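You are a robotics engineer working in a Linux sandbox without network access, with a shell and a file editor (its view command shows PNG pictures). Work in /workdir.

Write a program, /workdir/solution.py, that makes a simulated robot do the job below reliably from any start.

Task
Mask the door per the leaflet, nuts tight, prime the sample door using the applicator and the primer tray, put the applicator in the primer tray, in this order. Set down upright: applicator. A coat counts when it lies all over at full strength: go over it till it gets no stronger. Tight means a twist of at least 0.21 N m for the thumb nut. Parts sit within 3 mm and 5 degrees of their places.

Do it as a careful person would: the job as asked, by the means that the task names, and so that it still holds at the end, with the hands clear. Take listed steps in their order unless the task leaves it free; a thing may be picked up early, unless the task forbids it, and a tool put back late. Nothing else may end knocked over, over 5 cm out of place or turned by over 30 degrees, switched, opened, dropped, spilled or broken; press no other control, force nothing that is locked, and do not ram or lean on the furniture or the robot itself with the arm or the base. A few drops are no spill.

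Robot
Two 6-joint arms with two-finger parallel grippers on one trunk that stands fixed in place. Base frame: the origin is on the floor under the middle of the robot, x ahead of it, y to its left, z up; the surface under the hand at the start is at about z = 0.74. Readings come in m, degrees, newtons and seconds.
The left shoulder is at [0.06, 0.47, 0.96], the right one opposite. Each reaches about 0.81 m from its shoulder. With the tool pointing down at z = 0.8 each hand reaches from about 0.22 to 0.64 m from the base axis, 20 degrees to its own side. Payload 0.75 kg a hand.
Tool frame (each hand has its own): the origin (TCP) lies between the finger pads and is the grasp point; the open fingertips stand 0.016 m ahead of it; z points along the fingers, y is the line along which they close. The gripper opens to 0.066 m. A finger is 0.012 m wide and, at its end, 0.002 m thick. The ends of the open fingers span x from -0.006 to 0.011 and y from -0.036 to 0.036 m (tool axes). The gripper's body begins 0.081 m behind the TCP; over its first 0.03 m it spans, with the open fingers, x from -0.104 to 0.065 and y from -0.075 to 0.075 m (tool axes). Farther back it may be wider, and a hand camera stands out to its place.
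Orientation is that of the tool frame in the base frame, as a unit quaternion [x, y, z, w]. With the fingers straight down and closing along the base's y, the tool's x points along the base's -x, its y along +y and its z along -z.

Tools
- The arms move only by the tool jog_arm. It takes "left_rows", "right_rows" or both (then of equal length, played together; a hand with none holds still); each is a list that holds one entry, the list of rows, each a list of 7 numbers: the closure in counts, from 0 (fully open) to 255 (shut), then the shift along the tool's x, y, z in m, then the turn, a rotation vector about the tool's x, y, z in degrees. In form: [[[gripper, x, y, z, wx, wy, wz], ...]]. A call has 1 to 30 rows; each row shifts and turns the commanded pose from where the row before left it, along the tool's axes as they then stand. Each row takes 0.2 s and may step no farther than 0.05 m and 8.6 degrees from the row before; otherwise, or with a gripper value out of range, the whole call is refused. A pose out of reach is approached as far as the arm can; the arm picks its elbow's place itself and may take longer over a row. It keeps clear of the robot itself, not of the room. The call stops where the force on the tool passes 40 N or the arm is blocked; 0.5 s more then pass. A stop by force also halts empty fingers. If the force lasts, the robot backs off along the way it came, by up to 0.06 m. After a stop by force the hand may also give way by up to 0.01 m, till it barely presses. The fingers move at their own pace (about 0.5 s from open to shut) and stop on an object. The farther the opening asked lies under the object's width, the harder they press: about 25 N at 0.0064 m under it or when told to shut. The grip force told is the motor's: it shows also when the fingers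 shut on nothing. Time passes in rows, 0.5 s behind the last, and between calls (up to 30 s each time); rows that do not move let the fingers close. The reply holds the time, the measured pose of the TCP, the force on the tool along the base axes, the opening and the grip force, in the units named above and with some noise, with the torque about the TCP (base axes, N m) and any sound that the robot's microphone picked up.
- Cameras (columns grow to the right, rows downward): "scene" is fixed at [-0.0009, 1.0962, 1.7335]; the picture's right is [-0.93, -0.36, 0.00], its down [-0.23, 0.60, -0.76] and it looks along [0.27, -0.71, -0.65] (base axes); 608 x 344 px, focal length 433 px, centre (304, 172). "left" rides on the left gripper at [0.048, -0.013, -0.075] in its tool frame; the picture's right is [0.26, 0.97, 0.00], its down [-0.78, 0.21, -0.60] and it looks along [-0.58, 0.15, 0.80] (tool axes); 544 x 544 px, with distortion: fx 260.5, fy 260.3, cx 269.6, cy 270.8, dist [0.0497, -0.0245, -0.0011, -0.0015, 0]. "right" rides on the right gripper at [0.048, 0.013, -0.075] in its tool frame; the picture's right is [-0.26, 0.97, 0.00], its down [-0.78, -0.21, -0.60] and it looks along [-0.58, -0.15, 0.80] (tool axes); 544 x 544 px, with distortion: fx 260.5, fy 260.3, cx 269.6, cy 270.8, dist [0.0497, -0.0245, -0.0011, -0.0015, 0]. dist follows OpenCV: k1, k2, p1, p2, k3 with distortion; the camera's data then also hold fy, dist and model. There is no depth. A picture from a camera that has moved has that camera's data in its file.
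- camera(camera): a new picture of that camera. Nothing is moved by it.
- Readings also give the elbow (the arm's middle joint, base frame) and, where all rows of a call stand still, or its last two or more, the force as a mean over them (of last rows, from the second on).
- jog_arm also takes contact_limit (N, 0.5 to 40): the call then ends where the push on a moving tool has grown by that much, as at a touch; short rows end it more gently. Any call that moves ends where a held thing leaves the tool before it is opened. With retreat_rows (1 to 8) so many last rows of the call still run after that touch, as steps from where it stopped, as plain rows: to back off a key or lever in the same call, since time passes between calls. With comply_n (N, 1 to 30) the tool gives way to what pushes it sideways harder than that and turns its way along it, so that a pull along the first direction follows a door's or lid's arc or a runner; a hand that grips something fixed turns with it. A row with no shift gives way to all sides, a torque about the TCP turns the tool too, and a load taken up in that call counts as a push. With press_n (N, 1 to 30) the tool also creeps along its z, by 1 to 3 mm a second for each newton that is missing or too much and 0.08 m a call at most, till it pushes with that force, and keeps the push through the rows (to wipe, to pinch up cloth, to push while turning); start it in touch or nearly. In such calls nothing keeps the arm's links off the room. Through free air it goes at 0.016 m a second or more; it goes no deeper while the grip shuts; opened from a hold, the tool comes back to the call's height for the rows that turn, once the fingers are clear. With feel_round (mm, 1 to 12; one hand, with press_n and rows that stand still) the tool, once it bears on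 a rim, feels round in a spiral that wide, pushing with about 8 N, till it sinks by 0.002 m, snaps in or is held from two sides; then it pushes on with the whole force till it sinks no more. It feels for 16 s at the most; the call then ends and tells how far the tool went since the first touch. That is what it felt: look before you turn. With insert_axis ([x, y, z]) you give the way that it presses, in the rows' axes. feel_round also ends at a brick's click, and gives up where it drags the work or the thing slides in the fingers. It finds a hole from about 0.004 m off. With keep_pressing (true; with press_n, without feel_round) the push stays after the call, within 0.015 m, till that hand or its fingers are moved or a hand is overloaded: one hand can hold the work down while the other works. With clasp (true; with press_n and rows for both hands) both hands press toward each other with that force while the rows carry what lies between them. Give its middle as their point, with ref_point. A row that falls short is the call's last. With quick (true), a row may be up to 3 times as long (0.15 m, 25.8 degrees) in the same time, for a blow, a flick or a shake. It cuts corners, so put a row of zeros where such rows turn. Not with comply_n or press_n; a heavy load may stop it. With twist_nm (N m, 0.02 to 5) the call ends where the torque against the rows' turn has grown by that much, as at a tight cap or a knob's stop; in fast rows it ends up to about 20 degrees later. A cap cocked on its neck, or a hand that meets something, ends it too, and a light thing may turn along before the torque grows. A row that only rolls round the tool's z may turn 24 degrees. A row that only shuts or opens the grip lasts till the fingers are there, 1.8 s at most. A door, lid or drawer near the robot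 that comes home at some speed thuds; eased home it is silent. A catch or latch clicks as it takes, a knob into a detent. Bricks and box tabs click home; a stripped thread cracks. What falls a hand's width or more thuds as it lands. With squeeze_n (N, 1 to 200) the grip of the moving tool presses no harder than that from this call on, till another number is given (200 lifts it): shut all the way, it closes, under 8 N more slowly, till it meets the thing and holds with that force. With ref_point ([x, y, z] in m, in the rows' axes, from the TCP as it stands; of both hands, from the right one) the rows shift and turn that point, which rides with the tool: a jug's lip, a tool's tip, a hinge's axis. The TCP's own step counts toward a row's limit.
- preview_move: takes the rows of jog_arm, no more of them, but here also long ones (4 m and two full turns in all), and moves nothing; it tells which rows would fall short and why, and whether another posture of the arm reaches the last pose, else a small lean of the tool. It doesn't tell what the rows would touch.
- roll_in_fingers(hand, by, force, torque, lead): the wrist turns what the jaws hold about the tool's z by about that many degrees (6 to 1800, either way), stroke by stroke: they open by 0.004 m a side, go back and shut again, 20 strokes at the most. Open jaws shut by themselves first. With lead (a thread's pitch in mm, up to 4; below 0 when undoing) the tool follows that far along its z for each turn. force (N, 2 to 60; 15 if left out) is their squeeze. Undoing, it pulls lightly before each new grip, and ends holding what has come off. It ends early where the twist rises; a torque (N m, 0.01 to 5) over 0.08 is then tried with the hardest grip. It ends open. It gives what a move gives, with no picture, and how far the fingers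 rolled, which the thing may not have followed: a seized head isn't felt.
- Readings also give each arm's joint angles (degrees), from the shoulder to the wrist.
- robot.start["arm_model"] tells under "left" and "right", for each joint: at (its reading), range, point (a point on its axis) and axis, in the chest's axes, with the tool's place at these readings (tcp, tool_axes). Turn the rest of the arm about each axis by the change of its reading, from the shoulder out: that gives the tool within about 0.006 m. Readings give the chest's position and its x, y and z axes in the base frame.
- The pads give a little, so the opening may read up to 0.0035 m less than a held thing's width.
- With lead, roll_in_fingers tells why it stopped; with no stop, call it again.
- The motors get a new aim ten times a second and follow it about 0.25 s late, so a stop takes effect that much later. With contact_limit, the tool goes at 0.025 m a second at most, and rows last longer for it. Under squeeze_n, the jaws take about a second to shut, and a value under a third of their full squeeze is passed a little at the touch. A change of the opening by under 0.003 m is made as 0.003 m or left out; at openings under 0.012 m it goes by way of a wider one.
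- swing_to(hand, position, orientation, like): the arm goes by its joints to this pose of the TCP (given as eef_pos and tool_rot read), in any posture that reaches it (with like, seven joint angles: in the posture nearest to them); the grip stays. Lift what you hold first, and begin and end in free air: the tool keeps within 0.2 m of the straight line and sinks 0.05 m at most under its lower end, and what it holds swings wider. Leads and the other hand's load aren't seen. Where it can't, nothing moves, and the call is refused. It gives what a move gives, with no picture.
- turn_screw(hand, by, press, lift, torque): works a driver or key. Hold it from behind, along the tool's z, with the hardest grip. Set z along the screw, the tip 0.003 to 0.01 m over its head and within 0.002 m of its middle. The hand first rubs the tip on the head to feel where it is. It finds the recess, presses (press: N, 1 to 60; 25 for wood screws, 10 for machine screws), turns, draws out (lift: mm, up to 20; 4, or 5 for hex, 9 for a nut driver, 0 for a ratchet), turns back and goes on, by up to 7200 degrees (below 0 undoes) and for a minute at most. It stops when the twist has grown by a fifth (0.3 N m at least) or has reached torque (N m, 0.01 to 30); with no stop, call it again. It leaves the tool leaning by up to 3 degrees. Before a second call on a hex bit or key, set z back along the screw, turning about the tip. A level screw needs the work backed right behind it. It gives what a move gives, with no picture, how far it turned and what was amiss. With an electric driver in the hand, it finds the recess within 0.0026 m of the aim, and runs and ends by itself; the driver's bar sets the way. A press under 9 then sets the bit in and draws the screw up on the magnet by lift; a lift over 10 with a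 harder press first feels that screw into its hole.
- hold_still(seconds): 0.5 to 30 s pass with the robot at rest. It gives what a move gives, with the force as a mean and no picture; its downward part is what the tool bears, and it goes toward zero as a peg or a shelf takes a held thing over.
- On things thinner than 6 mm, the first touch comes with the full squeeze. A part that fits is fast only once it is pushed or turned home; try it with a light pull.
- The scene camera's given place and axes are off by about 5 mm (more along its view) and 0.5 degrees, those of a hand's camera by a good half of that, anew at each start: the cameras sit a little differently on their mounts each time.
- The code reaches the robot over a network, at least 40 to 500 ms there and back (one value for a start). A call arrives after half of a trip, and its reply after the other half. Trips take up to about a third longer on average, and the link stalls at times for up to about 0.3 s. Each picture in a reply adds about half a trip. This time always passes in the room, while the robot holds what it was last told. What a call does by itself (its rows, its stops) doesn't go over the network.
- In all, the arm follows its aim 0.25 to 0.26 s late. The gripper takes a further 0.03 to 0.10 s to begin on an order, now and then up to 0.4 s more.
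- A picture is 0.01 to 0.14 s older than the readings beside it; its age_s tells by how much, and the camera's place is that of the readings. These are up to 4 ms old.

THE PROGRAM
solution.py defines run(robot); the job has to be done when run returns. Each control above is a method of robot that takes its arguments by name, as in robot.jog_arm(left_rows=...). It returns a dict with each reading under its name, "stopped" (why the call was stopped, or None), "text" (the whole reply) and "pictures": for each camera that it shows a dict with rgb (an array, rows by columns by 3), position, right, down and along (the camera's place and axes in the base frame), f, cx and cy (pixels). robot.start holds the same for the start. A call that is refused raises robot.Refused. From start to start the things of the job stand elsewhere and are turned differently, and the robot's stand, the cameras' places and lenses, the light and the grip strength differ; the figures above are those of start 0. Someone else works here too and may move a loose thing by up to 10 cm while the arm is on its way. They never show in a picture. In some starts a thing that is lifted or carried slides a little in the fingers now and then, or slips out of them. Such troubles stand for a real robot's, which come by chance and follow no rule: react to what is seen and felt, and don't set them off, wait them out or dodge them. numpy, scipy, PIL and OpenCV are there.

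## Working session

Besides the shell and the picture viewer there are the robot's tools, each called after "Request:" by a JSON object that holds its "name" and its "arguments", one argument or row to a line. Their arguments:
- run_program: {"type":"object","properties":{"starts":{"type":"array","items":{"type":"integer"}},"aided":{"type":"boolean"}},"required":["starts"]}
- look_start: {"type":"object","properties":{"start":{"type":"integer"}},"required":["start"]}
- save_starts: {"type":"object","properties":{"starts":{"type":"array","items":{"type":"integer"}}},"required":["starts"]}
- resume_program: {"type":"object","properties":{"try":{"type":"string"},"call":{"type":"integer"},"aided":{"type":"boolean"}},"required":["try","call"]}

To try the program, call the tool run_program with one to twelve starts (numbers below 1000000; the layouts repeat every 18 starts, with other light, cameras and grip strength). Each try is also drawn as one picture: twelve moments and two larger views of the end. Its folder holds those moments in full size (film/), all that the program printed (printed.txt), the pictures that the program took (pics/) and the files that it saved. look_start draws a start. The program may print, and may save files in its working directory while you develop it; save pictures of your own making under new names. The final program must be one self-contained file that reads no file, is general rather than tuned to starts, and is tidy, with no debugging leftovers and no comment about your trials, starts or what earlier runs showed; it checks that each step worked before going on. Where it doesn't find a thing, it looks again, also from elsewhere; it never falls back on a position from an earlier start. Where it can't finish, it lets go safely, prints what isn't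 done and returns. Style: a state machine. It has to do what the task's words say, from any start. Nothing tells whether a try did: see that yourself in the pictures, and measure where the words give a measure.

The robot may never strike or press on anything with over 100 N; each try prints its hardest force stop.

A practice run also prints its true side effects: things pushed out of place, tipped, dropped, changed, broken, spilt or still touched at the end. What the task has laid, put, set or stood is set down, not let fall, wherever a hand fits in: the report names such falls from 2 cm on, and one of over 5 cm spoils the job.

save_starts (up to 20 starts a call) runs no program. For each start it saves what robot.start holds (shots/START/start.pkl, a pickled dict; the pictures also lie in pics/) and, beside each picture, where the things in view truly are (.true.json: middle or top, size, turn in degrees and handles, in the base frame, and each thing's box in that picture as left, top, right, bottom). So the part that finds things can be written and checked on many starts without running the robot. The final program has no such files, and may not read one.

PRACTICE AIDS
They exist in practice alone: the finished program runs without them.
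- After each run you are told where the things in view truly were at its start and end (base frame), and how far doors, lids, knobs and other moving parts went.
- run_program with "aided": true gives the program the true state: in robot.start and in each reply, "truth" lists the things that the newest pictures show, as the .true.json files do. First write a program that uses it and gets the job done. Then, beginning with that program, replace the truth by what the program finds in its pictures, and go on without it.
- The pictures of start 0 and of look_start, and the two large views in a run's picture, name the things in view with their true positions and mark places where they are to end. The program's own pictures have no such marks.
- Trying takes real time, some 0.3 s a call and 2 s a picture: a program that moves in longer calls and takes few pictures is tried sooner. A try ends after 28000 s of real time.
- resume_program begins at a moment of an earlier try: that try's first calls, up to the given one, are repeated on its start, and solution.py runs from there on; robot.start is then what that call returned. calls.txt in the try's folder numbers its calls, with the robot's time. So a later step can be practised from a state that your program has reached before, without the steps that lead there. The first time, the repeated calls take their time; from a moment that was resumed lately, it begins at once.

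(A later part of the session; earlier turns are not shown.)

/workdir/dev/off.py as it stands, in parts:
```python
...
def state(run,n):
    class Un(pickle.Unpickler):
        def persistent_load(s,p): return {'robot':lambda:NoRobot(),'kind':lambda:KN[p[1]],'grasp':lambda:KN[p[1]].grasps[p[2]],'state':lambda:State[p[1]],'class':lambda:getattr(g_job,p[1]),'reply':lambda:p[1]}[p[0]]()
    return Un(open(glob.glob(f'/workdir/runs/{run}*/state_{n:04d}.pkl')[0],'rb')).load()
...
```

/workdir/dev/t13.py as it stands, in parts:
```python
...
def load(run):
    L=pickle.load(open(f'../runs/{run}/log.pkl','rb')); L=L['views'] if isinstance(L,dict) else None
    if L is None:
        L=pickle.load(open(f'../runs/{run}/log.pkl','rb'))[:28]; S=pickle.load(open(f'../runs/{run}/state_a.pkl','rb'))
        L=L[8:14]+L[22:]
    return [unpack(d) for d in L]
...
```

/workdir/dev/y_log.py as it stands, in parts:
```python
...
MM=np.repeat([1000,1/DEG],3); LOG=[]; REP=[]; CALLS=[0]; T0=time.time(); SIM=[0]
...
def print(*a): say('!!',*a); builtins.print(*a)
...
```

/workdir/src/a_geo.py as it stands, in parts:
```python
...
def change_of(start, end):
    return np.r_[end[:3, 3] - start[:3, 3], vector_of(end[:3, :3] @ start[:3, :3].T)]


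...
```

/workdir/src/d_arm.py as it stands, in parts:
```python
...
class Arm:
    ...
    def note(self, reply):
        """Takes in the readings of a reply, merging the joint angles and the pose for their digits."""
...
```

```bash
cd /workdir; cat dev/y_log.py dev/mk2.sh dev/show.sh dev/off.py dev/util.py dev/t23.py dev/t19.py dev/t16.py; ls runs; ls runs/024*; nproc; free -g
```

```text
from g_job import *
import pickle,time,builtins,traceback,faulthandler
np.set_printoptions(precision=2,suppress=True,linewidth=200)
KN={k.name:k for k in KINDS}
MM=np.repeat([1000,1/DEG],3); LOG=[]; REP=[]; CALLS=[0]; T0=time.time(); SIM=[0]
_OUT=open('out.txt','w')
def say(*a): builtins.print('%4d'%CALLS[0],*[round(float(x),3) if isinstance(x,(float,np.floating)) else x for x in a],file=_OUT,flush=True)
def print(*a): say('!!',*a); builtins.print(*a)
class Spy:
    def __init__(s,robot): s.r=robot; s.start=robot.start; s.Refused=robot.Refused
    def __getattr__(s,k):
        f=getattr(s.r,k)
        def g(**kw):
            CALLS[0]+=1; faulthandler.dump_traceback_later(900,exit=True,file=_OUT); r=f(**kw); faulthandler.dump_traceback_later(240,exit=True,file=_OUT); SIM[0]=r.get('time_s',SIM[0])
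            if k!='camera': REP.append(dict({q:v for q,v in r.items() if q not in('pictures','text')},n=CALLS[0],kw=kw))
            if r.get('stopped'): say('STOP',r['stopped'][:130],[r[a+'_contact_force'] for a in('left','right') if a+'_rows' in kw])
            if 'twist_nm' in kw and not r.get('stopped') and ('twist' in r['text'] or 'ended' in r['text']): say('TEXT',r['text'][:300])
            for l in r['text'].split('\n'):
                if 'sound' in l or 'heard' in l: say('SOUND',l)
            return r
        return g
def wrap(owner,name,after):
    f=owner[name] if isinstance(owner,dict) else getattr(owner,name)
    def g(*a,**kw): return after(f,*a,**kw)
    if isinstance(owner,dict): owner[name]=g
    else: setattr(owner,name,g)
def _look(f,a):
    v=f(a); LOG.append(dict(rgb=cv2.imencode('.jpg',v.rgb,[1,97,cv2.IMWRITE_JPEG_SAMPLING_FACTOR,cv2.IMWRITE_JPEG_SAMPLING_FACTOR_444])[1],pose=v.pose,focal=v.focal,centre=v.centre,cast=a.cast,blind=np.packbits(v.blind),arm=a.name,tool=a.tool_at(v.read),n=CALLS[0],width=a.width,load=a.load and a.load.kind.name,hold=a.hold)); v.log=LOG[-1]; return v
wrap(Arm,'look',_look)
FITS=[]
def _fit(f,s,*a,**kw): f(s,*a,**kw); FITS[:]=[s]
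wrap(Fit,'__init__',_fit)
def fs(): s=FITS[0]; return '%d %.2f %.2f'%(s.count,s.share,getattr(s,'fill',-1))
def _check(f,c,t,*a):
    p=t.pose; r=f(c,t,*a); say('  check',t.kind.name,change_of(p,t.pose)*MM if r else 'GONE',fs()); return r
wrap(Cell,'check',_check)
def _hold(f,c,a):
    h=a.hold; r=f(c,a); say('  hold',change_of(inverse(h),inverse(a.hold))*MM,r,fs(),'w',a.width,'at',a.load.pose[:3,3]*1000); return r
wrap(Cell,'check_hold',_hold)
def _take(f,c,a,t,g):
    say('take',t.kind.name,a.name,'lean',round(g.lean/DEG),'head',round(g.heading/DEG),'at',t.pose[:3,3]*1000,round(yaw_of(t.pose)/DEG)); f(c,a,t,g); say('  miss',change_of(g.tool,a.hold)*MM,'grip',a.reply[a.name+'_grip_force'])
wrap(Cell,'take',_take)
def _set(f,c,a,p):
    say('set_down',p[:3,3]*1000,round(yaw_of(p)/DEG)); f(c,a,p)
wrap(Cell,'set_down',_set)
def _rel(f,c,a):
    say('  release at',(a.tool@inverse(a.hold))[:3,3]*1000); f(c,a)
wrap(Cell,'release',_rel)
def _stock(f,c):
    for v in c.views: v.log['pose']=v.pose; v.log['stock']=CALLS[0]
    r=f(c); say('stock missing',[k.name for k in r],' | '.join('%s %d %d %d %d'%(t.kind.name[:5],*t.pose[:3,3]*1000,yaw_of(t.pose)/DEG) for t in c.things if not t.mounted)); return r
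wrap(Cell,'take_stock',_stock)
def _settle(f,a,goal,*r,**kw):
    n=CALLS[0]; ok=f(a,goal,*r,**kw)
    if not ok: say('  unsettled',change_of(goal,a.tool)*MM)
    return ok
wrap(Arm,'settle',_settle)
G=globals()
def _sits(f,c,a,s,p):
    r=f(c,a,s,p); say('  sits',r,s.offsets(p.pose).ravel()*1000,fs()); return r
wrap(G,'sits',_sits)
def _sp(f,c,n):
    a,g,h=r=f(c,n); say('  strokes',a.name,round(g.lean/DEG),round(h[0]/DEG),round(h[-1]/DEG)); return r
wrap(G,'stroke_plan',_sp)
def _stroke(f,a,n,g,h,goal):
    z=n.pose[2,3]; s=fs(); p=a.tool; t=f(a,n,g,h,goal); d=change_of(p@frame(at=THUMB_NUT.pad),a.tool@frame(at=THUMB_NUT.pad))*MM
    say('  stroke z %.1f'%(z*1000),s,'turn %.0f'%-d[5],'drift',d[:3],'twist %.2f'%(np.dot(a.reply[f'{a.name}_ft_torque'], a.tool[:3, 2]) / a.tool[2, 2]),'w',a.width,t); return t
wrap(G,'stroke',_stroke)
def _cw(f,c,a):
    r=f(c,a); say('  coat\n',r.reshape(4,5)); return r
wrap(G,'coat_warmth',_cw)
class Pk(pickle.Pickler):
    def persistent_id(s,o):
        if isinstance(o,Spy): return ('robot',)
        if isinstance(o,Kind): return ('kind',o.name)
        if isinstance(o,Grasp): return [('grasp',k.name,i) for k in KINDS for i,g in enumerate(k.grasps) if g is o][0]
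        if isinstance(o,State): return ('state',o.name)
        if isinstance(o,type) and o.__name__ in('Job','Cell','Arm','Thing','Seat','View'): return ('class',o.__name__)
        if isinstance(o,dict) and 'pictures' in o and o['pictures']: return ('reply',{k:v for k,v in o.items() if k!='pictures'})
def flush(): pickle.dump(LOG,open('log.pkl','wb')); pickle.dump(REP,open('rep.pkl','wb'))
def save(job):
    if job.cell and not job.cell.views: Pk(open('state_%04d.pkl'%CALLS[0],'wb')).dump(job)
def restore(robot,path):
    spy=Spy(robot)
    class Un(pickle.Unpickler):
        def persistent_load(s,p): return {'robot':lambda:spy,'kind':lambda:KN[p[1]],'grasp':lambda:KN[p[1]].grasps[p[2]],'state':lambda:State[p[1]],'class':lambda:G[p[1]],'reply':lambda:p[1]}[p[0]]()
    CALLS[0]=int(path[-8:-4]); return Un(open('/workdir/runs/'+path,'rb')).load()
def drive(job,until=lambda job:False):
    try:
        while job.state is not State.DONE and not until(job):
            save(job); say('==',job.state.name,'real %.0f cpu %.0f sim %.0f'%(time.time()-T0,time.process_time(),SIM[0])); job.step()
            flush()
        say('== END real %.0f cpu %.0f sim %.0f'%(time.time()-T0,time.process_time(),SIM[0]))
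    except Exception: say(traceback.format_exc()); raise
    finally: flush(); faulthandler.cancel_dump_traceback_later()
def run(robot): drive(Job(Spy(robot)))
#!/bin/bash
# concatenate source modules (and an experiment) into one program
cd /workdir; cat "$@" | grep -v -E '^from [a-z]_[a-z]+ import' > solution.py
#!/bin/bash
# compact view of a run's log
cat /workdir/runs/$1/out.txt | grep -v "  miss " | grep -v "  check.*\]" | awk '/stroke z/{ if ($4+0>37.3) next } {print}' | sed 's/(the readings are from after the stop).*//; s/the force on the tool passed its limit at//; s/ -1.00 / /; s/; the commanded pose is now the measured one//' | grep -v "${2:-XXXX}" | cut -c1-170
"""offline access to a run: state files and raw pictures"""
from util import *
from g_job import *
import json,g_job
from PIL import Image
KN={k.name:k for k in KINDS}; MM=np.repeat([1000,1/DEG],3)
class NoRobot:
    Refused=KeyError
def state(run,n):
    class Un(pickle.Unpickler):
        def persistent_load(s,p): return {'robot':lambda:NoRobot(),'kind':lambda:KN[p[1]],'grasp':lambda:KN[p[1]].grasps[p[2]],'state':lambda:State[p[1]],'class':lambda:getattr(g_job,p[1]),'reply':lambda:p[1]}[p[0]]()
    return Un(open(glob.glob(f'/workdir/runs/{run}*/state_{n:04d}.pkl')[0],'rb')).load()
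def raw(run,name,arm,width):
    f=glob.glob(f'/workdir/runs/{run}*/pics/{name}.png')[0]; p=json.load(open(f[:-3]+'json')); p['rgb']=np.array(Image.open(f).convert('RGB'))
    read=backward(inverse(arm.root)@camera_pose(p)@inverse(arm.mount)); v=View(p,arm.camera_at(read),arm.cast); v.read=read; v.tool=arm.tool_at(read)
    return v.past([apply(v.tool,s) for s in finger_solids(width)])
def draw(v,items,size=520,label=''):
    im=v.rgb[:,:,::-1].copy()
    for P,col in items:
        if P.shape[1]==3: px,dep=v.project(P); px=px[(dep>.01)&(np.abs(px).max(1)<2000)]
        else: px=P
        for p in px: cv2.circle(im,(int(p[0]*4),int(p[1]*4)),4,col,-1,cv2.LINE_AA,2)
    im=cv2.resize(im[::-1,::-1],(size,size),interpolation=cv2.INTER_AREA); cv2.putText(im,str(label),(5,18),0,.6,(0,255,255)); return im
import sys,glob,pickle,time; sys.path.insert(0,'/workdir/src')
from d_arm import *
np.set_printoptions(precision=3,suppress=True,linewidth=170)
def mkview(rgb,pose,cast,tool=None,width=.066,name='left'):
    v=View(dict(rgb=rgb,f=260.5,fy=260.3,cx=269.6,cy=270.8),pose,cast)
    if tool is not None: v.blind|=grown(v.cover([apply(tool,s) for s in finger_solids(width)]),9)
    return v
def crop(v,centre,half,size=400,items=(),gamma=.7,label=''):
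    c,d=v.project(np.array(centre)); h=half/d*v.focal[0]; k=size/(2*h)
    A=np.array([[-k,0,size/2+k*c[0]],[0,-k,size/2+k*c[1]]])
    im=cv2.warpAffine(v.rgb,A,(size,size),flags=cv2.INTER_CUBIC); im=(255*(im/255.)**gamma).astype(np.uint8)[:,:,::-1].copy()
    for P,col in items:
        px=v.project(P)[0] if P.shape[1]==3 else P
        for p in px@A[:,:2].T+A[:,2]:
            if np.abs(p).max()<5000: cv2.circle(im,(int(p[0]*4),int(p[1]*4)),4,col,-1,cv2.LINE_AA,2)
    cv2.putText(im,label,(3,14),0,.45,(0,0,255)); return im
def grid(ps,cols,out='/workdir/view/a.png'):
    ps=list(ps)
    while len(ps)%cols: ps.append(np.full_like(ps[0],255))
    cv2.imwrite(out,np.vstack([np.hstack(ps[i:i+cols]) for i in range(0,len(ps),cols)]))
def unpack(d):
    if d['rgb'].ndim<3: d['rgb']=cv2.imdecode(d['rgb'],1)
    v=View(dict(rgb=d['rgb'],f=d['focal'][0],fy=d['focal'][1],cx=d['centre'][0],cy=d['centre'][1]),d['pose'],d['cast'])
    v.blind=np.unpackbits(d['blind'])[:544*544].reshape(544,544)>0; v.blind=grown(~grown(~v.blind,15),15)|(grown(d['rgb'].max(2)==0,7)&~grown(~grown(np.pad(np.zeros((500,500),bool),22,constant_values=True),3),1)); v.d=d; return v
from off import *
ims=[]
for run,ns in (('024_start1',(210,212,236)),('024_start0',(209,224)),('024_start8',(141,))):
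    L=pickle.load(open(f'../runs/{run}/log.pkl','rb'))
    for d in L:
        if d['n'] in ns:
            v=unpack(d); tool=d['tool']; f=Fit(SIDE_SHIELD,tool@inverse(d['hold']),[v],[0.004,0.001,0.004,DEG,4*DEG,DEG],(16,8,4,3),tool[:3,:3])
            m=v.match(SIDE_SHIELD,f.pose,3); print(run,d['n'],f.pose[:3,3]*1000,np.sqrt(np.diag(np.linalg.inv(f.information+np.eye(6))))*MM)
            posts=np.concatenate([prism_edges(circle(.007,x,y,8),.03,STUD_TOP if y==0 else PIN_TOP,False)[:,0] for x in(-POST_X,POST_X) for y in(-PIN_Y,0,PIN_Y)])
            it=[(apply(f.pose,np.concatenate([h[:,0] for h in SIDE_SHIELD.marks])),(255,255,0)),(m[1],(0,0,255)),(posts,(0,255,0))]
            ims.append(draw(v,it,390,d['n'])); ims.append(crop(v,apply(f.pose,(0,HOLE_Y,.003)),.014,390,it,.8))
grid(ims,4)
from util import *
def flat(v,k=4000,m=.008):
    xs=np.arange(PANEL[0]/2+m,-PANEL[0]/2-m,-1/k); ys=np.arange(PANEL[1]/2+m,-PANEL[1]/2-m,-1/k)
    g=np.stack(np.meshgrid(xs,ys,[PANEL_TOP],indexing='ij'),-1)[:,:,0]
    px,_=v.project(g); return cv2.remap(v.rgb,px[...,0].astype(np.float32),px[...,1].astype(np.float32),cv2.INTER_CUBIC)[:,:,::-1].copy()
if __name__=='__main__':
    ims=[]
    for s in sys.argv[1:]:
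        run,*ns=s.split(':'); L=pickle.load(open(glob.glob(f'../runs/{run}*/log.pkl')[0],'rb'))
        for d in L:
            if str(d['n']) in ns:
                im=flat(unpack(d),3000); cv2.putText(im,str(d['n']),(5,18),0,.6,(0,255,255)); ims.append(im)
    grid(ims,3)
from util import *
from e_bench import *
K={k.name:k for k in (END,SIDE,THUMB_NUT,PAD_TOOL,PRIMER_TRAY)}
def show(d,size=520,extra=True):
    v=unpack(d); it=[]
    if d['load']: it.append((apply(d['tool']@inverse(d['hold']),np.concatenate(K[d['load']].shape.solids+[h[:,0] for h in K[d['load']].shape.marks])),(255,255,0)))
    it.append((np.concatenate([prism_edges(circle(.008,x,y,8),.03,STUD_TOP if y==0 else PIN_TOP,False)[:,0] for x in(-POST_X,POST_X) for y in(-PIN_Y,0,PIN_Y)]),(0,0,255)))
    im=v.rgb[:,:,::-1].copy()
    for P,col in it:
        px,dep=v.project(P)
        for p in px[(dep>.01)&(np.abs(px).max(1)<2000)]: cv2.circle(im,(int(p[0]*4),int(p[1]*4)),3,col,-1,cv2.LINE_AA,2)
    im=cv2.resize(im[::-1,::-1],(size,size),interpolation=cv2.INTER_AREA); cv2.putText(im,str(d['n']),(5,18),0,.6,(0,255,255)); return im
if __name__=='__main__':
    ims=[]
    for s in sys.argv[1:]:
        run,*ns=s.split(':'); L=pickle.load(open(glob.glob(f'../runs/{run}*/log.pkl')[0],'rb'))
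        if not ns: print([(d['n'],d['load']) for d in L[28:]]); continue
        ims+=[show(d) for d in L if str(d['n']) in ns]
    if ims: grid(ims,3)
002_start2
003_start2
003_start4
004_start2
004_start4
005_start0
005_start16
005_start2
005_start7
006_start2
006_start3
007_start2
008_start2
008_start3
009_start3
009_start7
010_start0
010_start17
010_start2
010_start5
011_start15
011_start16
012_start15
012_start16
013_start15
014_start15
015_start15
016_start15
017_start15
018_start15
019_start15
020_start15
021_start15
022_start15
023_start0
023_start15
024_start0
024_start1
024_start15
024_start8
runs/024_start0:
calls.txt
film
film.png
log.pkl
out.txt
pics
printed.txt
rep.pkl
solution.py
state_0063.pkl
state_0085.pkl
state_0106.pkl
state_0142.pkl
state_0143.pkl
state_0152.pkl
state_0173.pkl
state_0196.pkl
state_0228.pkl
state_0268.pkl
state_0286.pkl
state_0446.pkl
state_0522.pkl
state_0541.pkl
state_0555.pkl
state_0566.pkl
state_0582.pkl
state_0593.pkl

runs/024_start1:
calls.txt
film
film.png
log.pkl
out.txt
pics
printed.txt
rep.pkl
solution.py
state_0064.pkl
state_0083.pkl
state_0108.pkl
state_0138.pkl
state_0169.pkl
state_0178.pkl
state_0199.pkl
state_0240.pkl
state_0261.pkl
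state_0286.pkl
state_0369.pkl
state_0438.pkl
state_0472.pkl
state_0487.pkl
state_0502.pkl
state_0512.pkl

runs/024_start15:
calls.txt
film
film.png
log.pkl
out.txt
pics
printed.txt
rep.pkl
solution.py
state_0063.pkl
state_0086.pkl
state_0105.pkl
state_0127.pkl
state_0146.pkl
state_0192.pkl
state_0201.pkl
state_0222.pkl
state_0246.pkl
state_0268.pkl
state_0348.pkl
state_0413.pkl
state_0434.pkl
state_0447.pkl
state_0460.pkl
state_0470.pkl
state_0483.pkl
state_0498.pkl
state_0508.pkl

runs/024_start8:
calls.txt
film
film.png
log.pkl
out.txt
pics
printed.txt
rep.pkl
solution.py
state_0064.pkl
state_0087.pkl
state_0110.pkl
state_0131.pkl
state_0151.pkl
state_0184.pkl
state_0205.pkl
state_0358.pkl
state_0423.pkl
state_0441.pkl
state_0472.pkl
state_0487.pkl
state_0512.pkl
2
               total        used        free      shared  buff/cache   available
Mem:               3           0           3           0           0           3
Swap:              0           0           0
```

```bash
cd /workdir; dev/show.sh 024_start1; dev/show.sh 024_start0 | sed -n 1,140p
```

```text
   0 == CALIBRATE real 0 cpu 1 sim 0
  64 == SURVEY real 95 cpu 16 sim 128
  64 stock missing [] side  8 438 0 155 | side  25 285 -1 -3 | end s 103 187 0 -1 | end s -69 -292 0 95 | appli -102 -475 2 111 | prime 71 -243 -2 26 | thumb -154 -334 0 
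  64 == MOUNT real 105 cpu 25 sim 128
  64 take end shield left lean 0 head 0 at [103.21 187.06  -0.25] -1
  72   hold [ 0.04 -1.39  0.08  0.03  0.22  0.04] True 39 1.00 w 0.013 at [103.78 186.07  28.17]
  75   hold [ 0.   -0.05  0.04  0.   -0.09  0.09] True 39 1.00 w 0.013 at [ -0.13 100.74  50.33]
  77   hold [ 0.   -0.01 -0.03 -0.   -0.03  0.09] True 39 1.00 w 0.013 at [ -0.04 101.26  40.54]
  79   hold [ 0.   -0.03 -0.05  0.    0.57  0.09] True 39 0.81 w 0.013 at [  0.39 100.6   30.38]
  79   release at [  0.39 100.6   30.38]
  83   sits True [-0.69  0.62  0.92 -0.69  1.    0.37] 139 0.92 -1.00
  83 == MOUNT real 137 cpu 26 sim 179
  83 take end shield left lean -35 head 0 at [ -69.64 -292.48    0.71] 96
  92   hold [-0.54  0.06  0.76  0.07  0.13 -0.07] True 57 0.78 w 0.013 at [ -72.29 -290.61   27.51]
  97   hold [-0.1  -0.05  0.15  0.05 -0.11 -0.06] True 58 0.81 w 0.013 at [ -1.59 -98.52  48.82]
 102   hold [-0.02 -0.12  0.01  0.2  -0.42 -0.27] True 58 0.74 w 0.013 at [ -0.09 -98.48  39.23]
 104   hold [ 0.   -0.03 -0.01 -0.08 -0.03  0.11] True 58 0.75 w 0.013 at [  0.21 -99.36  29.77]
 104   release at [  0.21 -99.36  29.77]
 108   sits True [ 0.97 -0.19  0.52  0.97 -0.26  0.97] 178 0.89 -1.00
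 108 == MOUNT real 179 cpu 27 sim 244
 108 take side shield left lean -7 head 180 at [  8.58 438.57  -0.96] 155
 116   hold [-0.53 -2.29  0.2   1.2   0.18  0.2 ] True 44 0.92 w 0.013 at [  6.93 436.6   29.1 ]
 120   hold [-0.08 -0.    0.11 -0.04  0.16  0.13] True 45 0.94 w 0.013 at [82.01  1.19 50.45]
 124   unsettled [ 0.6  -0.16 -0.04  0.05  0.52  0.17]
 126   hold [0.03 0.05 0.   0.38 0.01 0.07] True 45 0.94 w 0.013 at [84.79 -0.68 49.96]
 128   hold [ 0.02 -0.04 -0.01 -0.19 -0.03  0.  ] True 45 0.94 w 0.013 at [82.15  0.63 51.65]
 132   hold [ 0.03 -0.16 -0.35  0.29 -0.15  0.  ] True 44 0.92 w 0.013 at [82.5   2.31 41.11]
 134   hold [0.04 0.07 0.05 0.35 0.23 0.12] True 43 0.88 w 0.013 at [83.78  1.35 30.2 ]
 134   release at [83.78  1.35 30.2 ]
 138   sits True [ 0.71 -0.77  0.61  0.69 -0.77  0.8   0.67 -0.77  1.  ] 126 0.90 -1.00
 138 == MOUNT real 232 cpu 29 sim 317
 138 take side shield left lean 0 head 0 at [ 25.4  285.21  -1.34] -4
 146   hold [ 0.23 -0.01  0.1  -0.31  0.03 -0.01] True 45 0.88 w 0.013 at [ 24.38 284.69  29.01]
 150   hold [-0.08  0.06 -0.1  -0.08  0.03 -0.03] True 44 0.86 w 0.013 at [-83.99  -0.48  52.9 ]
 152   hold [ 0.12  0.61 -2.19 -0.65 -0.04  0.36] True 43 0.86 w 0.013 at [-82.37  -1.02  51.37]
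 154   hold [-0.2   0.02  0.64 -0.97 -0.01  0.02] True 44 0.88 w 0.013 at [-83.36  -0.04  55.95]
 157   hold [-0.31  0.51 -1.25 -1.22 -0.36  0.17] True 45 0.90 w 0.014 at [-82.5   -1.2   50.55]
 159   hold [-0.1  -0.44  1.61 -0.03 -0.06 -0.31] True 45 0.90 w 0.013 at [-83.12   0.    53.4 ]
 162   hold [-0.17  0.45 -1.61 -1.05 -0.57  0.11] True 44 0.88 w 0.014 at [-83.85  -0.78  50.57]
 164   hold [-0.06 -0.5   1.37  0.62 -0.05 -0.06] True 46 0.90 w 0.013 at [-84.88   0.07  53.5 ]
 167   hold [-0.15  0.26 -1.62 -0.13 -0.68  0.09] True 44 0.92 w 0.013 at [-82.47  -1.19  51.08]
 169   hold [-0.24 -0.26  0.86  0.31  0.02 -0.16] True 43 0.88 w 0.013 at [-82.62   1.05  53.52]
 169 !! mount: the near side shield does not go onto its posts
 169 == RECOVER real 299 cpu 31 sim 390
 171   hold [ 0.09 -0.04  0.26 -0.09 -0.07  0.11] True 44 0.92 w 0.013 at [-82.62   1.49  80.03]
 174   hold [-0.17 -0.13 -0.01  0.58  0.07 -0.  ] True 43 0.86 w 0.013 at [ 27.92 212.11  10.72]
 174 set_down [ 30. 210.   0.] 0
 175   release at [ 30.82 210.74  -0.44]
 178 == SURVEY real 317 cpu 32 sim 412
 199 stock missing [] side  30 210 0 0 | appli -101 -475 1 111 | prime 71 -243 -2 26 | thumb -154 -333 0 0 | thumb 47 -488 1 0
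 199 == MOUNT real 343 cpu 33 sim 442
 199 take side shield left lean 0 head 0 at [ 30.76 210.96   0.16] 0
 207   hold [ 0.27 -0.36  0.17 -0.37  0.01 -0.02] True 48 0.91 w 0.013 at [ 28.62 211.49  28.59]
 210   hold [-0.15  0.07 -0.   -0.23  0.03 -0.05] True 46 0.87 w 0.013 at [-84.     0.58  52.63]
 212   hold [-0.15  0.68 -1.78 -1.2  -0.01  0.36] True 46 0.90 w 0.013 at [-83.35   0.59  50.51]
 214   hold [ 0.02  0.03  0.55 -1.06 -0.03  0.  ] True 47 0.90 w 0.013 at [-84.23   1.95  55.  ]
 218   unsettled [ 0.19 -0.12 -0.59  0.91  1.03  0.04]
 220   hold [ 0.02  0.8  -2.72 -0.94 -0.36  0.09] True 42 0.84 w 0.014 at [-83.11  -0.61  51.03]
 222   hold [-0.25 -0.78  2.6   0.2  -0.09 -0.16] True 47 0.90 w 0.013 at [-84.09   0.94  53.14]
 226   unsettled [ 0.28 -0.44 -0.63  0.73  0.57  0.24]
 228   hold [-0.18  0.7  -2.27 -1.12 -0.45  0.19] True 44 0.88 w 0.014 at [-82.68  -0.39  50.52]
 230   hold [-0.07 -0.71  2.01  0.8  -0.12 -0.23] True 46 0.88 w 0.013 at [-83.6    0.66  52.64]
 234   hold [-0.19 -0.17 -0.68  0.66 -0.89  0.34] True 46 0.94 w 0.013 at [-83.76   2.35  41.99]
 236   hold [ 0.22  0.27 -0.8  -0.54  1.24 -0.02] True 44 0.92 w 0.013 at [-83.72   1.37  31.11]
 236   release at [-83.72   1.37  31.11]
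 240   sits True [ 0.16 -0.66  1.47  0.36 -0.66  1.28  0.57 -0.66  1.1 ] 164 0.92 -1.00
 240 == MOUNT real 431 cpu 35 sim 538
 240 take thumb nut left lean 35 head 0 at [-154.   -334.     -0.73] -80
 248   hold [-0.21 -0.75 -0.26 -0.13  0.43  0.02] True 28 0.78 w 0.027 at [-157.   -334.61   31.11]
 251   hold [ 0.26 -0.1  -0.12  0.15  0.3  -0.19] True 34 0.94 w 0.027 at [108.2    0.73  54.53]
 255   hold [ 0.34 -0.16  0.2   0.44  1.27 -0.42] True 34 0.94 w 0.027 at [108.23   0.65  44.34]
 257   hold [ 0.02 -0.03 -0.07  0.06 -0.06 -0.13] True 34 0.94 w 0.027 at [108.45   0.25  44.4 ]
 257   release at [108.45   0.25  44.4 ]
 261   sits True [ 1.51  0.38 -1.03] 47 0.96 -1.00
 261 == MOUNT real 474 cpu 38 sim 590
 261 take thumb nut right lean 42 head 0 at [  47.98 -488.03    1.04] -40
 271   hold [-0.6  -0.12 -1.07  0.58 -3.82 -0.48] True 24 0.63 w 0.027 at [  48.9  -487.51   31.88]
 274   hold [ 0.31 -0.14  1.39 -0.4   4.15  0.34] True 33 0.87 w 0.027 at [-106.27    0.33   52.94]
 278   unsettled [-0.11  1.74 -2.69 -2.85  1.25 -6.74]
 280   hold [-0.05  0.05  0.11 -0.15  0.52  0.15] True 33 0.87 w 0.027 at [-108.13    0.95   44.78]
 282   hold [ 0.12  0.04 -0.11  0.04  0.33 -0.04] True 34 0.89 w 0.027 at [-107.89    1.18   44.76]
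 282   release at [-107.89    1.18   44.76]
 286   sits True [ 1.78  2.58 -1.24] 47 0.96 -1.00
 286 == TIGHTEN real 516 cpu 39 sim 653
 286   strokes left 0 75 -135
 304 STOP stopped in row 16 (left hand):  40 N 
 328   stroke z 37.2 37 0.86 turn 50 drift [-0.32 -0.45 -0.11] twist 0.05 w 0.026 False
 331   stroke z 37.1 36 0.82 turn 50 drift [-1.08 -1.33 -0.27] twist 0.03 w 0.027 False
 334   stroke z 36.8 38 0.88 turn 50 drift [-0.64 -1.37 -0.15] twist 0.10 w 0.027 False
 338   stroke z 36.7 35 0.80 turn 50 drift [-0.42 -1.31 -0.18] twist 0.08 w 0.026 False
 341   stroke z 36.7 35 0.81 turn 50 drift [-1.03 -1.31 -0.3 ] twist 0.07 w 0.027 False
 344   stroke z 36.4 37 0.86 turn 49 drift [-0.68 -1.62 -0.29] twist 0.08 w 0.027 False
 347   stroke z 36.5 36 0.84 turn 49 drift [-0.97 -1.24 -0.25] twist 0.06 w 0.026 False
 351   stroke z 36.0 36 0.82 turn 50 drift [-0.02  0.38 -0.46] twist 0.07 w 0.027 False
 354   stroke z 35.7 38 0.86 turn 49 drift [-0.21  0.03  0.25] twist 0.24 w 0.027 False
 358 STOP stopped in row 4 (left hand): the torque grew by the amount asked [[2.2, -0.7, 0.4]]
 358   stroke z 35.8 36 0.86 turn 15 drift [-0.09  0.4  -0.13] twist -0.35 w 0.026 True
 362 STOP stopped in row 4 (left hand): the torque grew by the amount asked [[25.0, -13.7, 4.9]]
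 362   stroke z 35.6 36 0.86 turn 3 drift [0.85 1.08 0.14] twist -0.38 w 0.027 True
 367 STOP stopped in row 5 (left hand): the torque grew by the amount asked [[1.3, -0.3, 0.8]]
 367   stroke z 35.7 35 0.85 turn 17 drift [-0.03 -0.13 -0.03] twist -0.28 w 0.026 True
 369 == TIGHTEN real 676 cpu 45 sim 899
 369   strokes left 0 60 -150
 414   stroke z 36.9 35 0.85 turn 50 drift [-0.9  -0.13 -0.09] twist 0.07 w 0.026 False
 417   stroke z 36.8 38 0.93 turn 50 drift [-1.11 -0.62 -0.17] twist 0.14 w 0.027 False
 420   stroke z 36.7 35 0.85 turn 50 drift [-0.81 -0.17 -0.37] twist 0.08 w 0.027 False
 424   stroke z 36.7 40 0.93 turn 50 drift [-1.13 -1.26 -0.36] twist 0.02 w 0.026 False
 427   stroke z 36.5 39 0.89 turn 49 drift [-0.39 -0.66  0.02] twist 0.30 w 0.026 False
 430 STOP stopped in row 5 (left hand): the torque grew by the amount asked [[0.3, 0.2, 0.3]]
 430   stroke z 36.3 39 0.93 turn 21 drift [-0.67  0.35 -0.  ] twist -0.28 w 0.026 True
 433 STOP stopped in row 4 (left hand): the torque grew by the amount asked [[1.1, 0.5, 0.8]]
 433   stroke z 36.5 39 0.95 turn 6 drift [0.15 1.33 0.28] twist -0.24 w 0.027 True
 436 STOP stopped in row 4 (left hand): the torque grew by the amount asked [[-0.5, 1.1, -0.1]]
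 436   stroke z 36.0 37 0.90 turn 3 drift [1.03 1.25 0.18] twist -0.24 w 0.026 True
 438 == DIP real 859 cpu 50 sim 1122
 438 take applicator right lean 0 head 0 at [-101.87 -475.75    1.93] 111
 447   hold [-0.18  0.24  0.43 -0.03  0.27  0.11] True 46 0.96 w 0.023 at [-103.09 -474.07   30.41]
 450   hold [-0.06 -0.18 -0.53  0.94 -0.99  0.05] True 41 0.76 w 0.023 at [-120.01 -260.38   14.43]
 450 set_down [-120. -260.    0.] 90
 451   release at [-118.95 -258.17    0.52]
 454 take applicator left lean 42 head 0 at [-118.23 -258.62    0.84] -90
 462   hold [-0.87 -0.14 -0.25 -0.15  0.02  0.59] True 41 0.65 w 0.023 at [-121.36 -259.29   29.19]
 465   hold [-0.18 -0.21  0.15  0.42 -0.53 -0.1 ] True 52 0.91 w 0.023 at [  71.43 -242.41   34.36]
 472   hold [ 0.01 -0.02  0.04 -0.06 -0.01 -0.02] True 57 0.95 w 0.023 at [  69.16 -244.78   42.75]
 472 == WIPE real 914 cpu 56 sim 1202
 475   hold [ 0.17  0.17 -0.1  -0.51 -0.04  0.17] True 40 0.65 w 0.023 at [-0.88  0.47 39.94]
 482   hold [ 0.53 -0.26 -0.51  0.71  1.3  -0.25] True 43 0.66 w 0.023 at [-2.39  1.76 56.83]
 487   coat
 [[0.09 0.05 0.08 0.08 0.08]
 [0.   0.   0.   0.   0.  ]
 [0.   0.   0.   0.   0.  ]
 [0.01 0.   0.   0.   0.05]]
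 487 == WIPE real 950 cpu 58 sim 1250
 490   hold [-0.04 -0.01  0.04 -0.06 -0.08 -0.11] True 37 0.57 w 0.023 at [-1.   -1.47 43.82]
 497   hold [ 0.25 -0.31 -0.52  0.41  0.74 -0.23] True 42 0.66 w 0.023 at [-1.12  0.18 55.64]
 502   coat
 [[0.09 0.07 0.08 0.08 0.09]
 [0.   0.   0.   0.   0.  ]
 [0.   0.   0.   0.   0.03]
 [0.04 0.   0.01 0.03 0.07]]
 502 == STOW real 982 cpu 60 sim 1295
 505   hold [ 0.01 -0.11  0.07  0.26 -0.31 -0.22] True 57 0.95 w 0.023 at [  70.7  -246.49   35.88]
 508 set_down [  71.75 -245.36   10.  ] -48
 509   release at [  72.37 -245.24   12.03]
 512 == FINISH real 997 cpu 61 sim 1316
 513 == END real 1000 cpu 61 sim 1322
   0 == CALIBRATE real 0 cpu 1 sim 0
  63 == SURVEY real 99 cpu 16 sim 133
  63 stock missing [] side  -50 479 0 102 | side  -7 289 0 1 | end s 76 -218 0 6 | end s 48 183 0 173 | appli -160 -28 1 96 | prime -138 -264 -1 87 | thumb 27 -376 0 0 | 
  63 == MOUNT real 109 cpu 24 sim 133
  63 take end shield left lean 21 head 0 at [ 48.42 183.14  -0.12] -6
  71   hold [-0.22 -1.78 -0.31  0.2  -0.04  0.15] True 61 0.92 w 0.013 at [ 49.24 182.91  28.63]
  74   hold [ 0.03 -0.01 -0.01  0.01 -0.02  0.03] True 60 0.92 w 0.013 at [ -0.5  100.06  51.21]
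  79   hold [ 0.38 -0.09 -0.11  0.01  0.84 -0.02] True 60 0.97 w 0.013 at [  1.27 100.99  40.09]
  81   hold [ 0.08  0.02 -0.08 -0.01 -0.09 -0.06] True 60 0.86 w 0.013 at [  0.91 100.15  30.76]
  81   release at [  0.91 100.15  30.76]
  85   sits True [ 0.3   0.35  0.95  0.29 -0.11  0.29] 140 0.93 -1.00
  85 == MOUNT real 148 cpu 25 sim 192
  85 take end shield right lean 14 head 0 at [  76.39 -218.8    -0.57] 7
  95   hold [-0.07  1.24 -0.36 -0.05 -0.03  0.02] True 47 0.92 w 0.013 at [  75.51 -217.68   27.92]
  98   hold [-0.02  0.03 -0.08 -0.   -0.09 -0.01] True 45 0.96 w 0.013 at [  -0.63 -100.21   48.69]
 100   hold [ 0.01  0.03  0.06  0.   -0.01  0.03] True 46 0.94 w 0.013 at [   0.67 -100.35   39.72]
 102   hold [-0.    0.02 -0.01  0.    0.27  0.01] True 46 0.85 w 0.013 at [  1.04 -99.72  30.7 ]
 102   release at [  1.04 -99.72  30.7 ]
 106   sits True [-0.09 -0.34  1.17 -0.1   0.36  0.08] 136 0.91 -1.00
 106 == MOUNT real 181 cpu 26 sim 244
 106 take side shield left lean 42 head 0 at [ -7.79 289.36  -0.4 ] 2
 115   hold [ 0.01 -0.85 -0.39 -0.04 -0.16 -0.03] True 48 0.74 w 0.013 at [ -8.96 289.81  28.77]
 119   hold [ 0.95 -0.06 -0.69 -0.15 -0.05  0.08] True 55 0.86 w 0.013 at [-1.    1.35 59.7 ]
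 119 set_down [ 0.  0. 48.] -90
 120   release at [ 1.63 -1.18 49.07]
 123 take side shield right lean -42 head 0 at [ 3.04 -1.95 49.48] -90
 132   hold [-0.94  1.15 -0.01 -0.58  0.21 -0.49] True 86 0.97 w 0.013 at [ 0.89 -3.43 69.06]
 135   hold [ 0.08 -0.08 -0.   -0.33 -0.09 -0.29] True 86 0.96 w 0.013 at [83.19 -0.61 50.53]
 138 STOP stopped in row 25 (right hand):  40 N 
 139   hold [ 0.19  0.15 -0.19 -0.02 -0.06 -0.15] True 84 0.93 w 0.013 at [82.63 -0.96 38.67]
 140 STOP stopped in row 17 (right hand):  40 N 
 141   hold [-0.53  0.05 -0.54 -1.21 -0.38  1.12] True 87 0.97 w 0.013 at [83.89  1.55 43.44]
 142 STOP stopped in row 3 (right hand):  40 N 
 142 !! mount: the right arm was stopped: stopped in row 3 (right hand):  40 N 
 142 == RECOVER real 247 cpu 29 sim 337
 143 STOP stopped in row 3 (right hand):  40 N 
 143 !! recover: the right arm was stopped: stopped in row 3 (right hand):  40 N 
 143 == RECOVER real 248 cpu 29 sim 339
 145   hold [-0.16 -0.17  0.24  1.17 -0.92 -1.34] True 88 0.95 w 0.013 at [84.42  0.72 81.67]
 148   hold [-0.02  0.02  0.1   0.1   0.08  0.17] True 88 0.95 w 0.013 at [-3.05  0.31 59.32]
 148 set_down [ 0.  0. 48.] -90
 149   release at [ 1.21  1.92 48.01]
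 152 == SURVEY real 264 cpu 29 sim 356
 173 stock missing [] side  -50 479 0 102 | side  2 1 47 -90 | appli -162 -28 3 97 | prime -137 -262 -2 86 | thumb 28 -376 -1 0 | thumb 114 -434 0 0
 173 == MOUNT real 292 cpu 31 sim 389
 173 take side shield right lean -42 head 0 at [ 2.3   1.56 47.5 ] -90
 181   hold [-0.74  0.95 -0.17 -0.35  0.2  -0.44] True 89 0.96 w 0.013 at [ 0.08  0.22 70.95]
 184   hold [ 0.15 -0.05  0.   -0.26 -0.11 -0.27] True 87 0.94 w 0.013 at [83.39 -0.77 49.49]
 188   unsettled [ 0.13 -0.83  0.7   0.06  0.57 -0.24]
 190   hold [-0.13  0.27 -0.55 -0.13 -0.18  0.06] True 87 0.94 w 0.013 at [82.62  0.44 42.6 ]
 192   hold [ 0.25  0.18 -0.22 -0.38 -0.09 -0.72] True 87 0.95 w 0.013 at [83.57  0.01 30.13]
 192   release at [83.57  0.01 30.13]
 196   sits True [0.31 1.22 0.78 0.26 1.22 1.14 0.2  1.22 1.5 ] 158 0.86 -1.00
 196 == MOUNT real 338 cpu 32 sim 444
 196 take side shield left lean -28 head 0 at [-50.4  479.73   0.44] 103
 206   hold [-2.45  0.03 -0.31 -0.05 -0.01 -0.42] True 70 0.99 w 0.013 at [-51.65 481.58  29.34]
 209   hold [-0.22  0.07  0.   -0.07  0.07 -0.21] True 77 0.94 w 0.013 at [-84.67   0.23  53.44]
 214   hold [ 0.53  0.27 -0.48 -0.88 -0.35 -0.35] True 77 0.95 w 0.013 at [-82.42  -0.92  50.03]
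 216   hold [-0.1  -0.    0.06 -0.11 -0.01 -0.07] True 76 0.93 w 0.013 at [-83.05   0.13  50.61]
 220   unsettled [ 0.87  0.   -2.44  0.45  1.19  0.06]
 222   hold [ 0.09 -0.23  0.52  0.69 -0.02  0.05] True 78 0.97 w 0.013 at [-82.42   1.34  42.47]
 224   hold [ 0.29  0.32 -0.9  -0.69  0.42  0.18] True 72 0.91 w 0.013 at [-82.4    1.28  30.57]
 224   release at [-82.4    1.28  30.57]
 228   sits True [ 0.68 -0.5   1.28  0.86 -0.5   1.13  1.03 -0.5   0.98] 179 0.89 -1.00
 228 == MOUNT real 414 cpu 34 sim 526
 228 take thumb nut right lean 42 head 0 at [  28.61 -376.67   -1.05] -60
 237   hold [-0.58  0.22 -0.06 -0.03  0.9   0.06] True 32 0.86 w 0.026 at [  26.03 -379.67   29.74]
 241   hold [ 0.33  0.03 -0.23  0.01  0.2  -0.02] True 32 0.86 w 0.026 at [108.71  -0.87  55.94]
 244 STOP stopped in row 17 (right hand):  40 N 
 245   hold [ 0.19  0.13  0.08 -0.17  1.28  0.21] True 33 0.89 w 0.026 at [108.41   0.99  45.25]
 247   hold [-0.03  0.01  0.04 -0.06  0.09  0.1 ] True 34 0.92 w 0.026 at [110.83   3.3   59.09]
 249   hold [-0.   -0.02  0.07  0.03  0.2   0.  ] True 34 0.92 w 0.026 at [112.2    4.94  62.47]
 252 STOP stopped in row 17 (right hand):  40 N 
 253   hold [ 0.29  0.02  0.18 -0.01  1.39  0.04] True 34 0.92 w 0.026 at [108.3    0.8   45.29]
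 255   hold [-0.04  0.    0.05  0.01 -0.1   0.03] True 34 0.92 w 0.026 at [111.72   3.69  60.59]
 257   hold [ 0.    0.03 -0.01 -0.03 -0.02  0.07] True 35 0.95 w 0.026 at [113.1    5.74  63.05]
 261 STOP stopped in row 17 (right hand):  40 N 
 262   hold [ 0.5   0.05 -0.04 -0.12  2.34  0.14] True 34 0.92 w 0.026 at [108.51   1.01  45.42]
 263 STOP stopped in row 7 (right hand):  40 N 
 264   hold [-0.15  0.02  0.24  0.02 -0.92 -0.01] True 35 0.95 w 0.026 at [108.45   0.96  45.25]
 264   release at [108.45   0.96  45.25]
 268   sits True [ 1.99  1.03 -0.67] 46 0.94 -1.00
 268 == MOUNT real 491 cpu 37 sim 616
 268 take thumb nut right lean 14 head 0 at [ 114.54 -434.51   -0.63] -20
 275   hold [-0.68 -0.47  0.24 -0.05  0.9   0.07] True 30 0.91 w 0.026 at [ 111.97 -435.12   28.6 ]
 278   hold [-0.09  0.04  0.21 -0.24 -0.1   0.09] True 30 0.91 w 0.026 at [-108.53   -0.08   54.31]
 280   hold [ 0.25  0.11  0.06 -0.1   1.01  0.07] True 30 0.91 w 0.026 at [-107.66    1.03   43.78]
 282   hold [ 0.02  0.01 -0.03 -0.02 -0.05  0.05] True 30 0.91 w 0.026 at [-107.86    0.92   43.9 ]
 282   release at [-107.86    0.92   43.9 ]
 286   sits True [ 0.43  0.72 -0.69] 43 0.98 -1.00
 286 == TIGHTEN real 524 cpu 38 sim 661
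 286   strokes right 42 65 15
 426   stroke z 37.3 44 0.85 turn 49 drift [ 0.11  0.16 -0.36] twist -0.21 w 0.027 False
 429   stroke z 37.3 43 0.83 turn 49 drift [0.25 0.35 0.21] twist -0.21 w 0.026 False
 432   stroke z 37.1 44 0.85 turn 49 drift [ 0.68 -0.49 -0.09] twist 0.26 w 0.027 False
 435 STOP stopped in row 4 (right hand): the torque grew by the amount asked [[-16.0, -9.8, -2.3]]
 435   stroke z 37.0 46 0.88 turn 15 drift [-1.   -0.46  0.22] twist -0.00 w 0.027 True
 440 STOP stopped in row 4 (right hand): the torque grew by the amount asked [[-18.1, -11.4, 0.0]]
 440   stroke z 37.0 44 0.85 turn 13 drift [-0.72 -0.29  0.09] twist -0.13 w 0.026 True
 444 STOP stopped in row 4 (right hand): the torque grew by the amount asked [[-3.5, -0.7, 0.0]]
 444   stroke z 36.8 44 0.85 turn 16 drift [-0.33  1.38  0.08] twist -0.03 w 0.026 True
 446 == TIGHTEN real 812 cpu 46 sim 1047
 446   strokes right 0 159 -51
 492   unsettled [ 0.26 -1.42 -0.7  -0.74  0.29 -0.22]
 498   stroke z 36.7 39 0.89 turn 73 drift [-0.73  0.2  -0.11] twist 0.06 w 0.027 False
 502   stroke z 36.6 38 0.88 turn 50 drift [-1.05  0.72 -0.38] twist 0.10 w 0.027 False
 506   stroke z 37.0 39 0.91 turn 50 drift [-0.17  0.24  0.21] twist 0.02 w 0.027 False
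 509   stroke z 36.2 37 0.86 turn 49 drift [-0.04  1.53 -0.2 ] twist 0.31 w 0.027 False
 512 STOP stopped in row 5 (right hand): the torque grew by the amount asked [[10.8, 16.1, 4.2]]
 512   stroke z 36.2 38 0.88 turn 18 drift [-0.36  1.75  1.3 ] twist -0.14 w 0.027 True
 516 STOP stopped in row 8 (right hand): the torque grew by the amount asked [[6.7, 8.5, 0.3]]
 516   stroke z 36.2 38 0.88 turn 43 drift [-0.29 -0.58 -0.66] twist -0.15 w 0.026 True
 520 STOP stopped in row 4 (right hand): the torque grew by the amount asked [[11.8, 15.9, 4.1]]
 520   stroke z 36.2 37 0.86 turn 17 drift [ 0.12 -0.62  0.1 ] twist -0.03 w 0.026 True
 522 == DIP real 989 cpu 53 sim 1304
 522 take applicator right lean 42 head 0 at [-162.03  -28.57    3.22] 97
 530   hold [-0.28 -0.31 -0.31  0.07  0.23  0.14] True 45 0.74 w 0.023 at [-163.01  -28.79   28.78]
 534   hold [-0.25 -0.17  0.35  0.34 -0.73 -0.09] True 40 0.65 w 0.023 at [-138.33 -262.49   36.83]
 541   hold [-0.24  0.23  0.21 -0.07 -0.49  0.36] True 40 0.63 w 0.023 at [-138.63 -266.14   42.87]
 541 == WIPE real 1023 cpu 56 sim 1350
 545   hold [ 0.13  0.15  0.11  0.06 -0.08  0.01] True 41 0.61 w 0.023 at [-0.76 -1.53 43.58]
 552   hold [ 0.29  0.22 -0.16 -0.57  0.65  0.06] True 43 0.64 w 0.023 at [-0.33 -0.52 57.63]
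 555   coat
 [[0.1  0.1  0.09 0.09 0.11]
 [0.07 0.07 0.06 0.06 0.08]
 [0.08 0.08 0.07 0.07 0.09]
 [0.09 0.1  0.09 0.09 0.1 ]]
 555 == DIP real 1063 cpu 58 sim 1402
 559   hold [ 0.05 -0.18 -0.16  0.23 -0.25  0.05] True 41 0.65 w 0.023 at [-137.64 -265.15   38.33]
 566   hold [-0.12 -0.16 -0.2   0.11  0.06 -0.1 ] True 40 0.62 w 0.023 at [-138.87 -265.78   42.93]
 566 == WIPE real 1081 cpu 59 sim 1427
 570   hold [ 0.05  0.09  0.17  0.11 -0.24 -0.04] True 41 0.61 w 0.023 at [ 0.93 -0.56 43.84]
 577   hold [ 0.19  0.17 -0.22 -0.37  0.42  0.07] True 42 0.63 w 0.023 at [-1.98  0.48 58.89]
 582   coat
 [[0.1  0.1  0.09 0.1  0.1 ]
 [0.07 0.07 0.06 0.07 0.08]
 [0.08 0.08 0.07 0.07 0.09]
 [0.1  0.1  0.09 0.09 0.1 ]]
 582 == STOW real 1118 cpu 60 sim 1483
 586   hold [ 0.15 -0.17 -0.07  0.13  0.03  0.  ] True 41 0.66 w 0.023 at [-137.13 -264.44   38.87]
```

View /workdir/runs/024_start1/film.png

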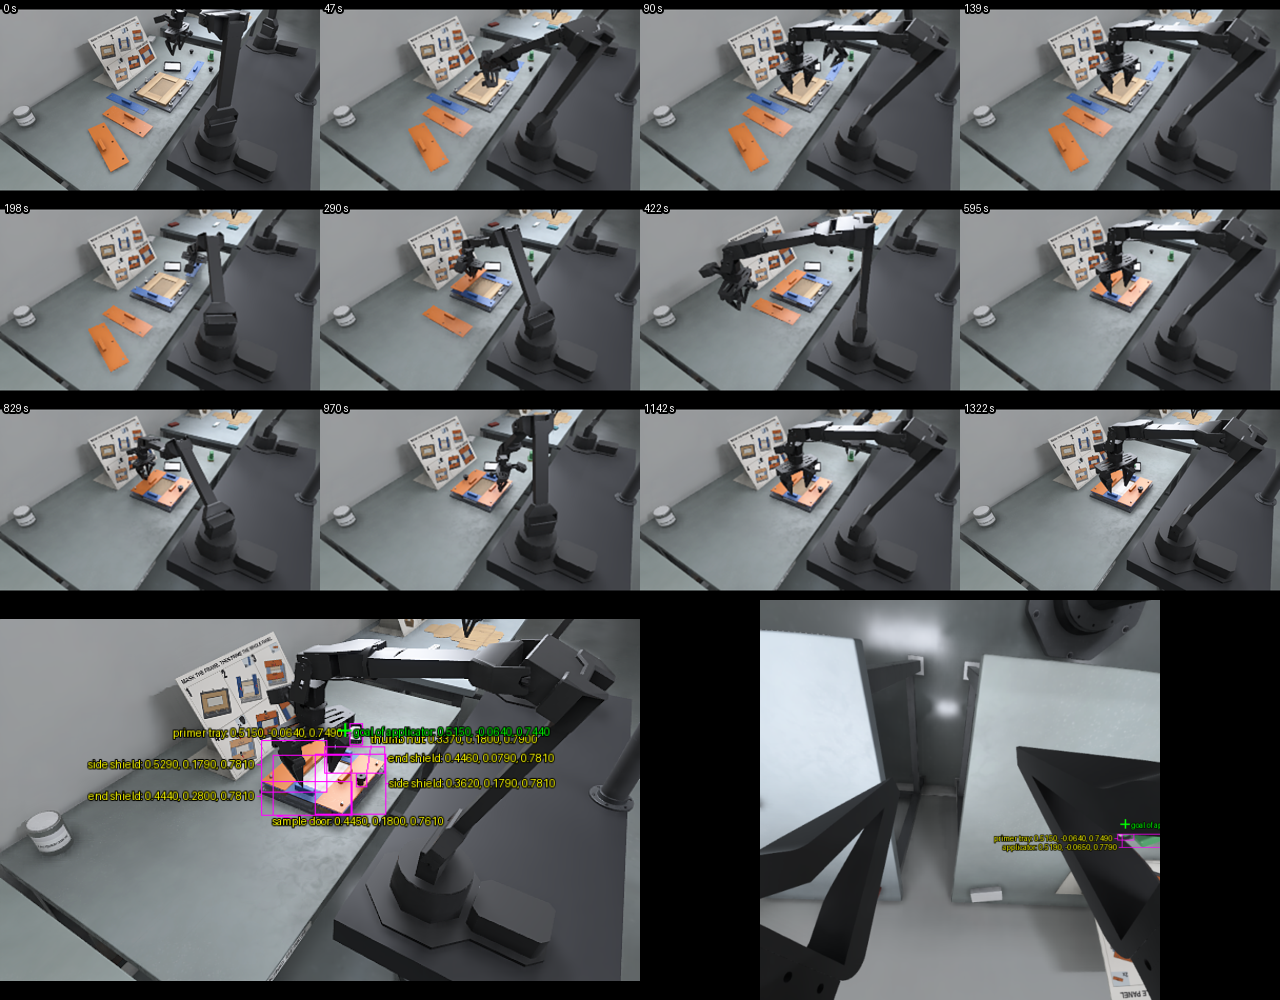

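```bash
cd /workdir/dev; cat > t24.py <<'E'
from off import *
run=sys.argv[1]; st=int(sys.argv[2]); job=state(run,st); arms={a.name:a for a in job.cell.arms}
L=pickle.load(open(f'../runs/{run}/log.pkl','rb')); R={r['n']:r for r in pickle.load(open(f'../runs/{run}/rep.pkl','rb'))}
for d in L:
    if d['n']-1 in R and d['n']>int(sys.argv[3]) and d['n']<int(sys.argv[4]):
        a=arms[d['arm']]; a.note(R[d['n']-1]); print(d['n'],d['arm'],d['load'],change_of(a.tool,d['tool'])*MM)
E
python3 t24.py 024_start1 199 195 260
```

```text
197 right None [-0.503 -0.327 -0.919 -0.091  0.081  0.043]
199 right None [ 0.049 -0.318 -0.497 -0.076  0.051  0.014]
202 left None [-0.215  0.017  0.086 -0.037 -0.03  -0.073]
204 left None [ 0.063  0.323  0.155 -0.042 -0.012 -0.007]
207 left side shield [-0.282 -0.114  0.108 -0.007  0.042  0.008]
210 left side shield [ 0.422 -1.761  0.073 -0.017 -0.005 -0.002]
212 left side shield [ 0.5   -1.986  0.029 -0.026 -0.038 -0.054]
214 left side shield [ 0.592 -1.706  0.035  0.001 -0.015 -0.015]
220 left side shield [ 0.311 -1.781 -0.095 -0.032  0.035  0.008]
222 left side shield [ 0.729 -1.631  0.197 -0.025 -0.02   0.015]
228 left side shield [ 0.203 -1.55  -0.065 -0.002  0.045 -0.014]
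230 left side shield [ 0.408 -1.9    0.027  0.005 -0.025 -0.053]
234 left side shield [ 0.452 -1.813 -0.059 -0.008 -0.026 -0.025]
236 left side shield [ 0.701 -1.756 -0.158 -0.035 -0.011 -0.022]
240 left None [ 0.53  -1.759 -0.005 -0.032 -0.014 -0.028]
243 left None [ 1.723  0.199 -0.408 -0.032 -0.011  0.032]
245 left None [ 1.52   0.294 -0.484 -0.009 -0.041  0.   ]
248 left thumb nut [ 1.354  0.235 -0.457 -0.037 -0.076 -0.068]
251 left thumb nut [ 0.556  0.041 -0.429 -0.009 -0.012  0.014]
255 left thumb nut [ 0.277  0.17  -0.452 -0.027  0.004  0.017]
257 left thumb nut [ 0.428 -0.008 -0.459  0.003  0.002  0.01 ]
```

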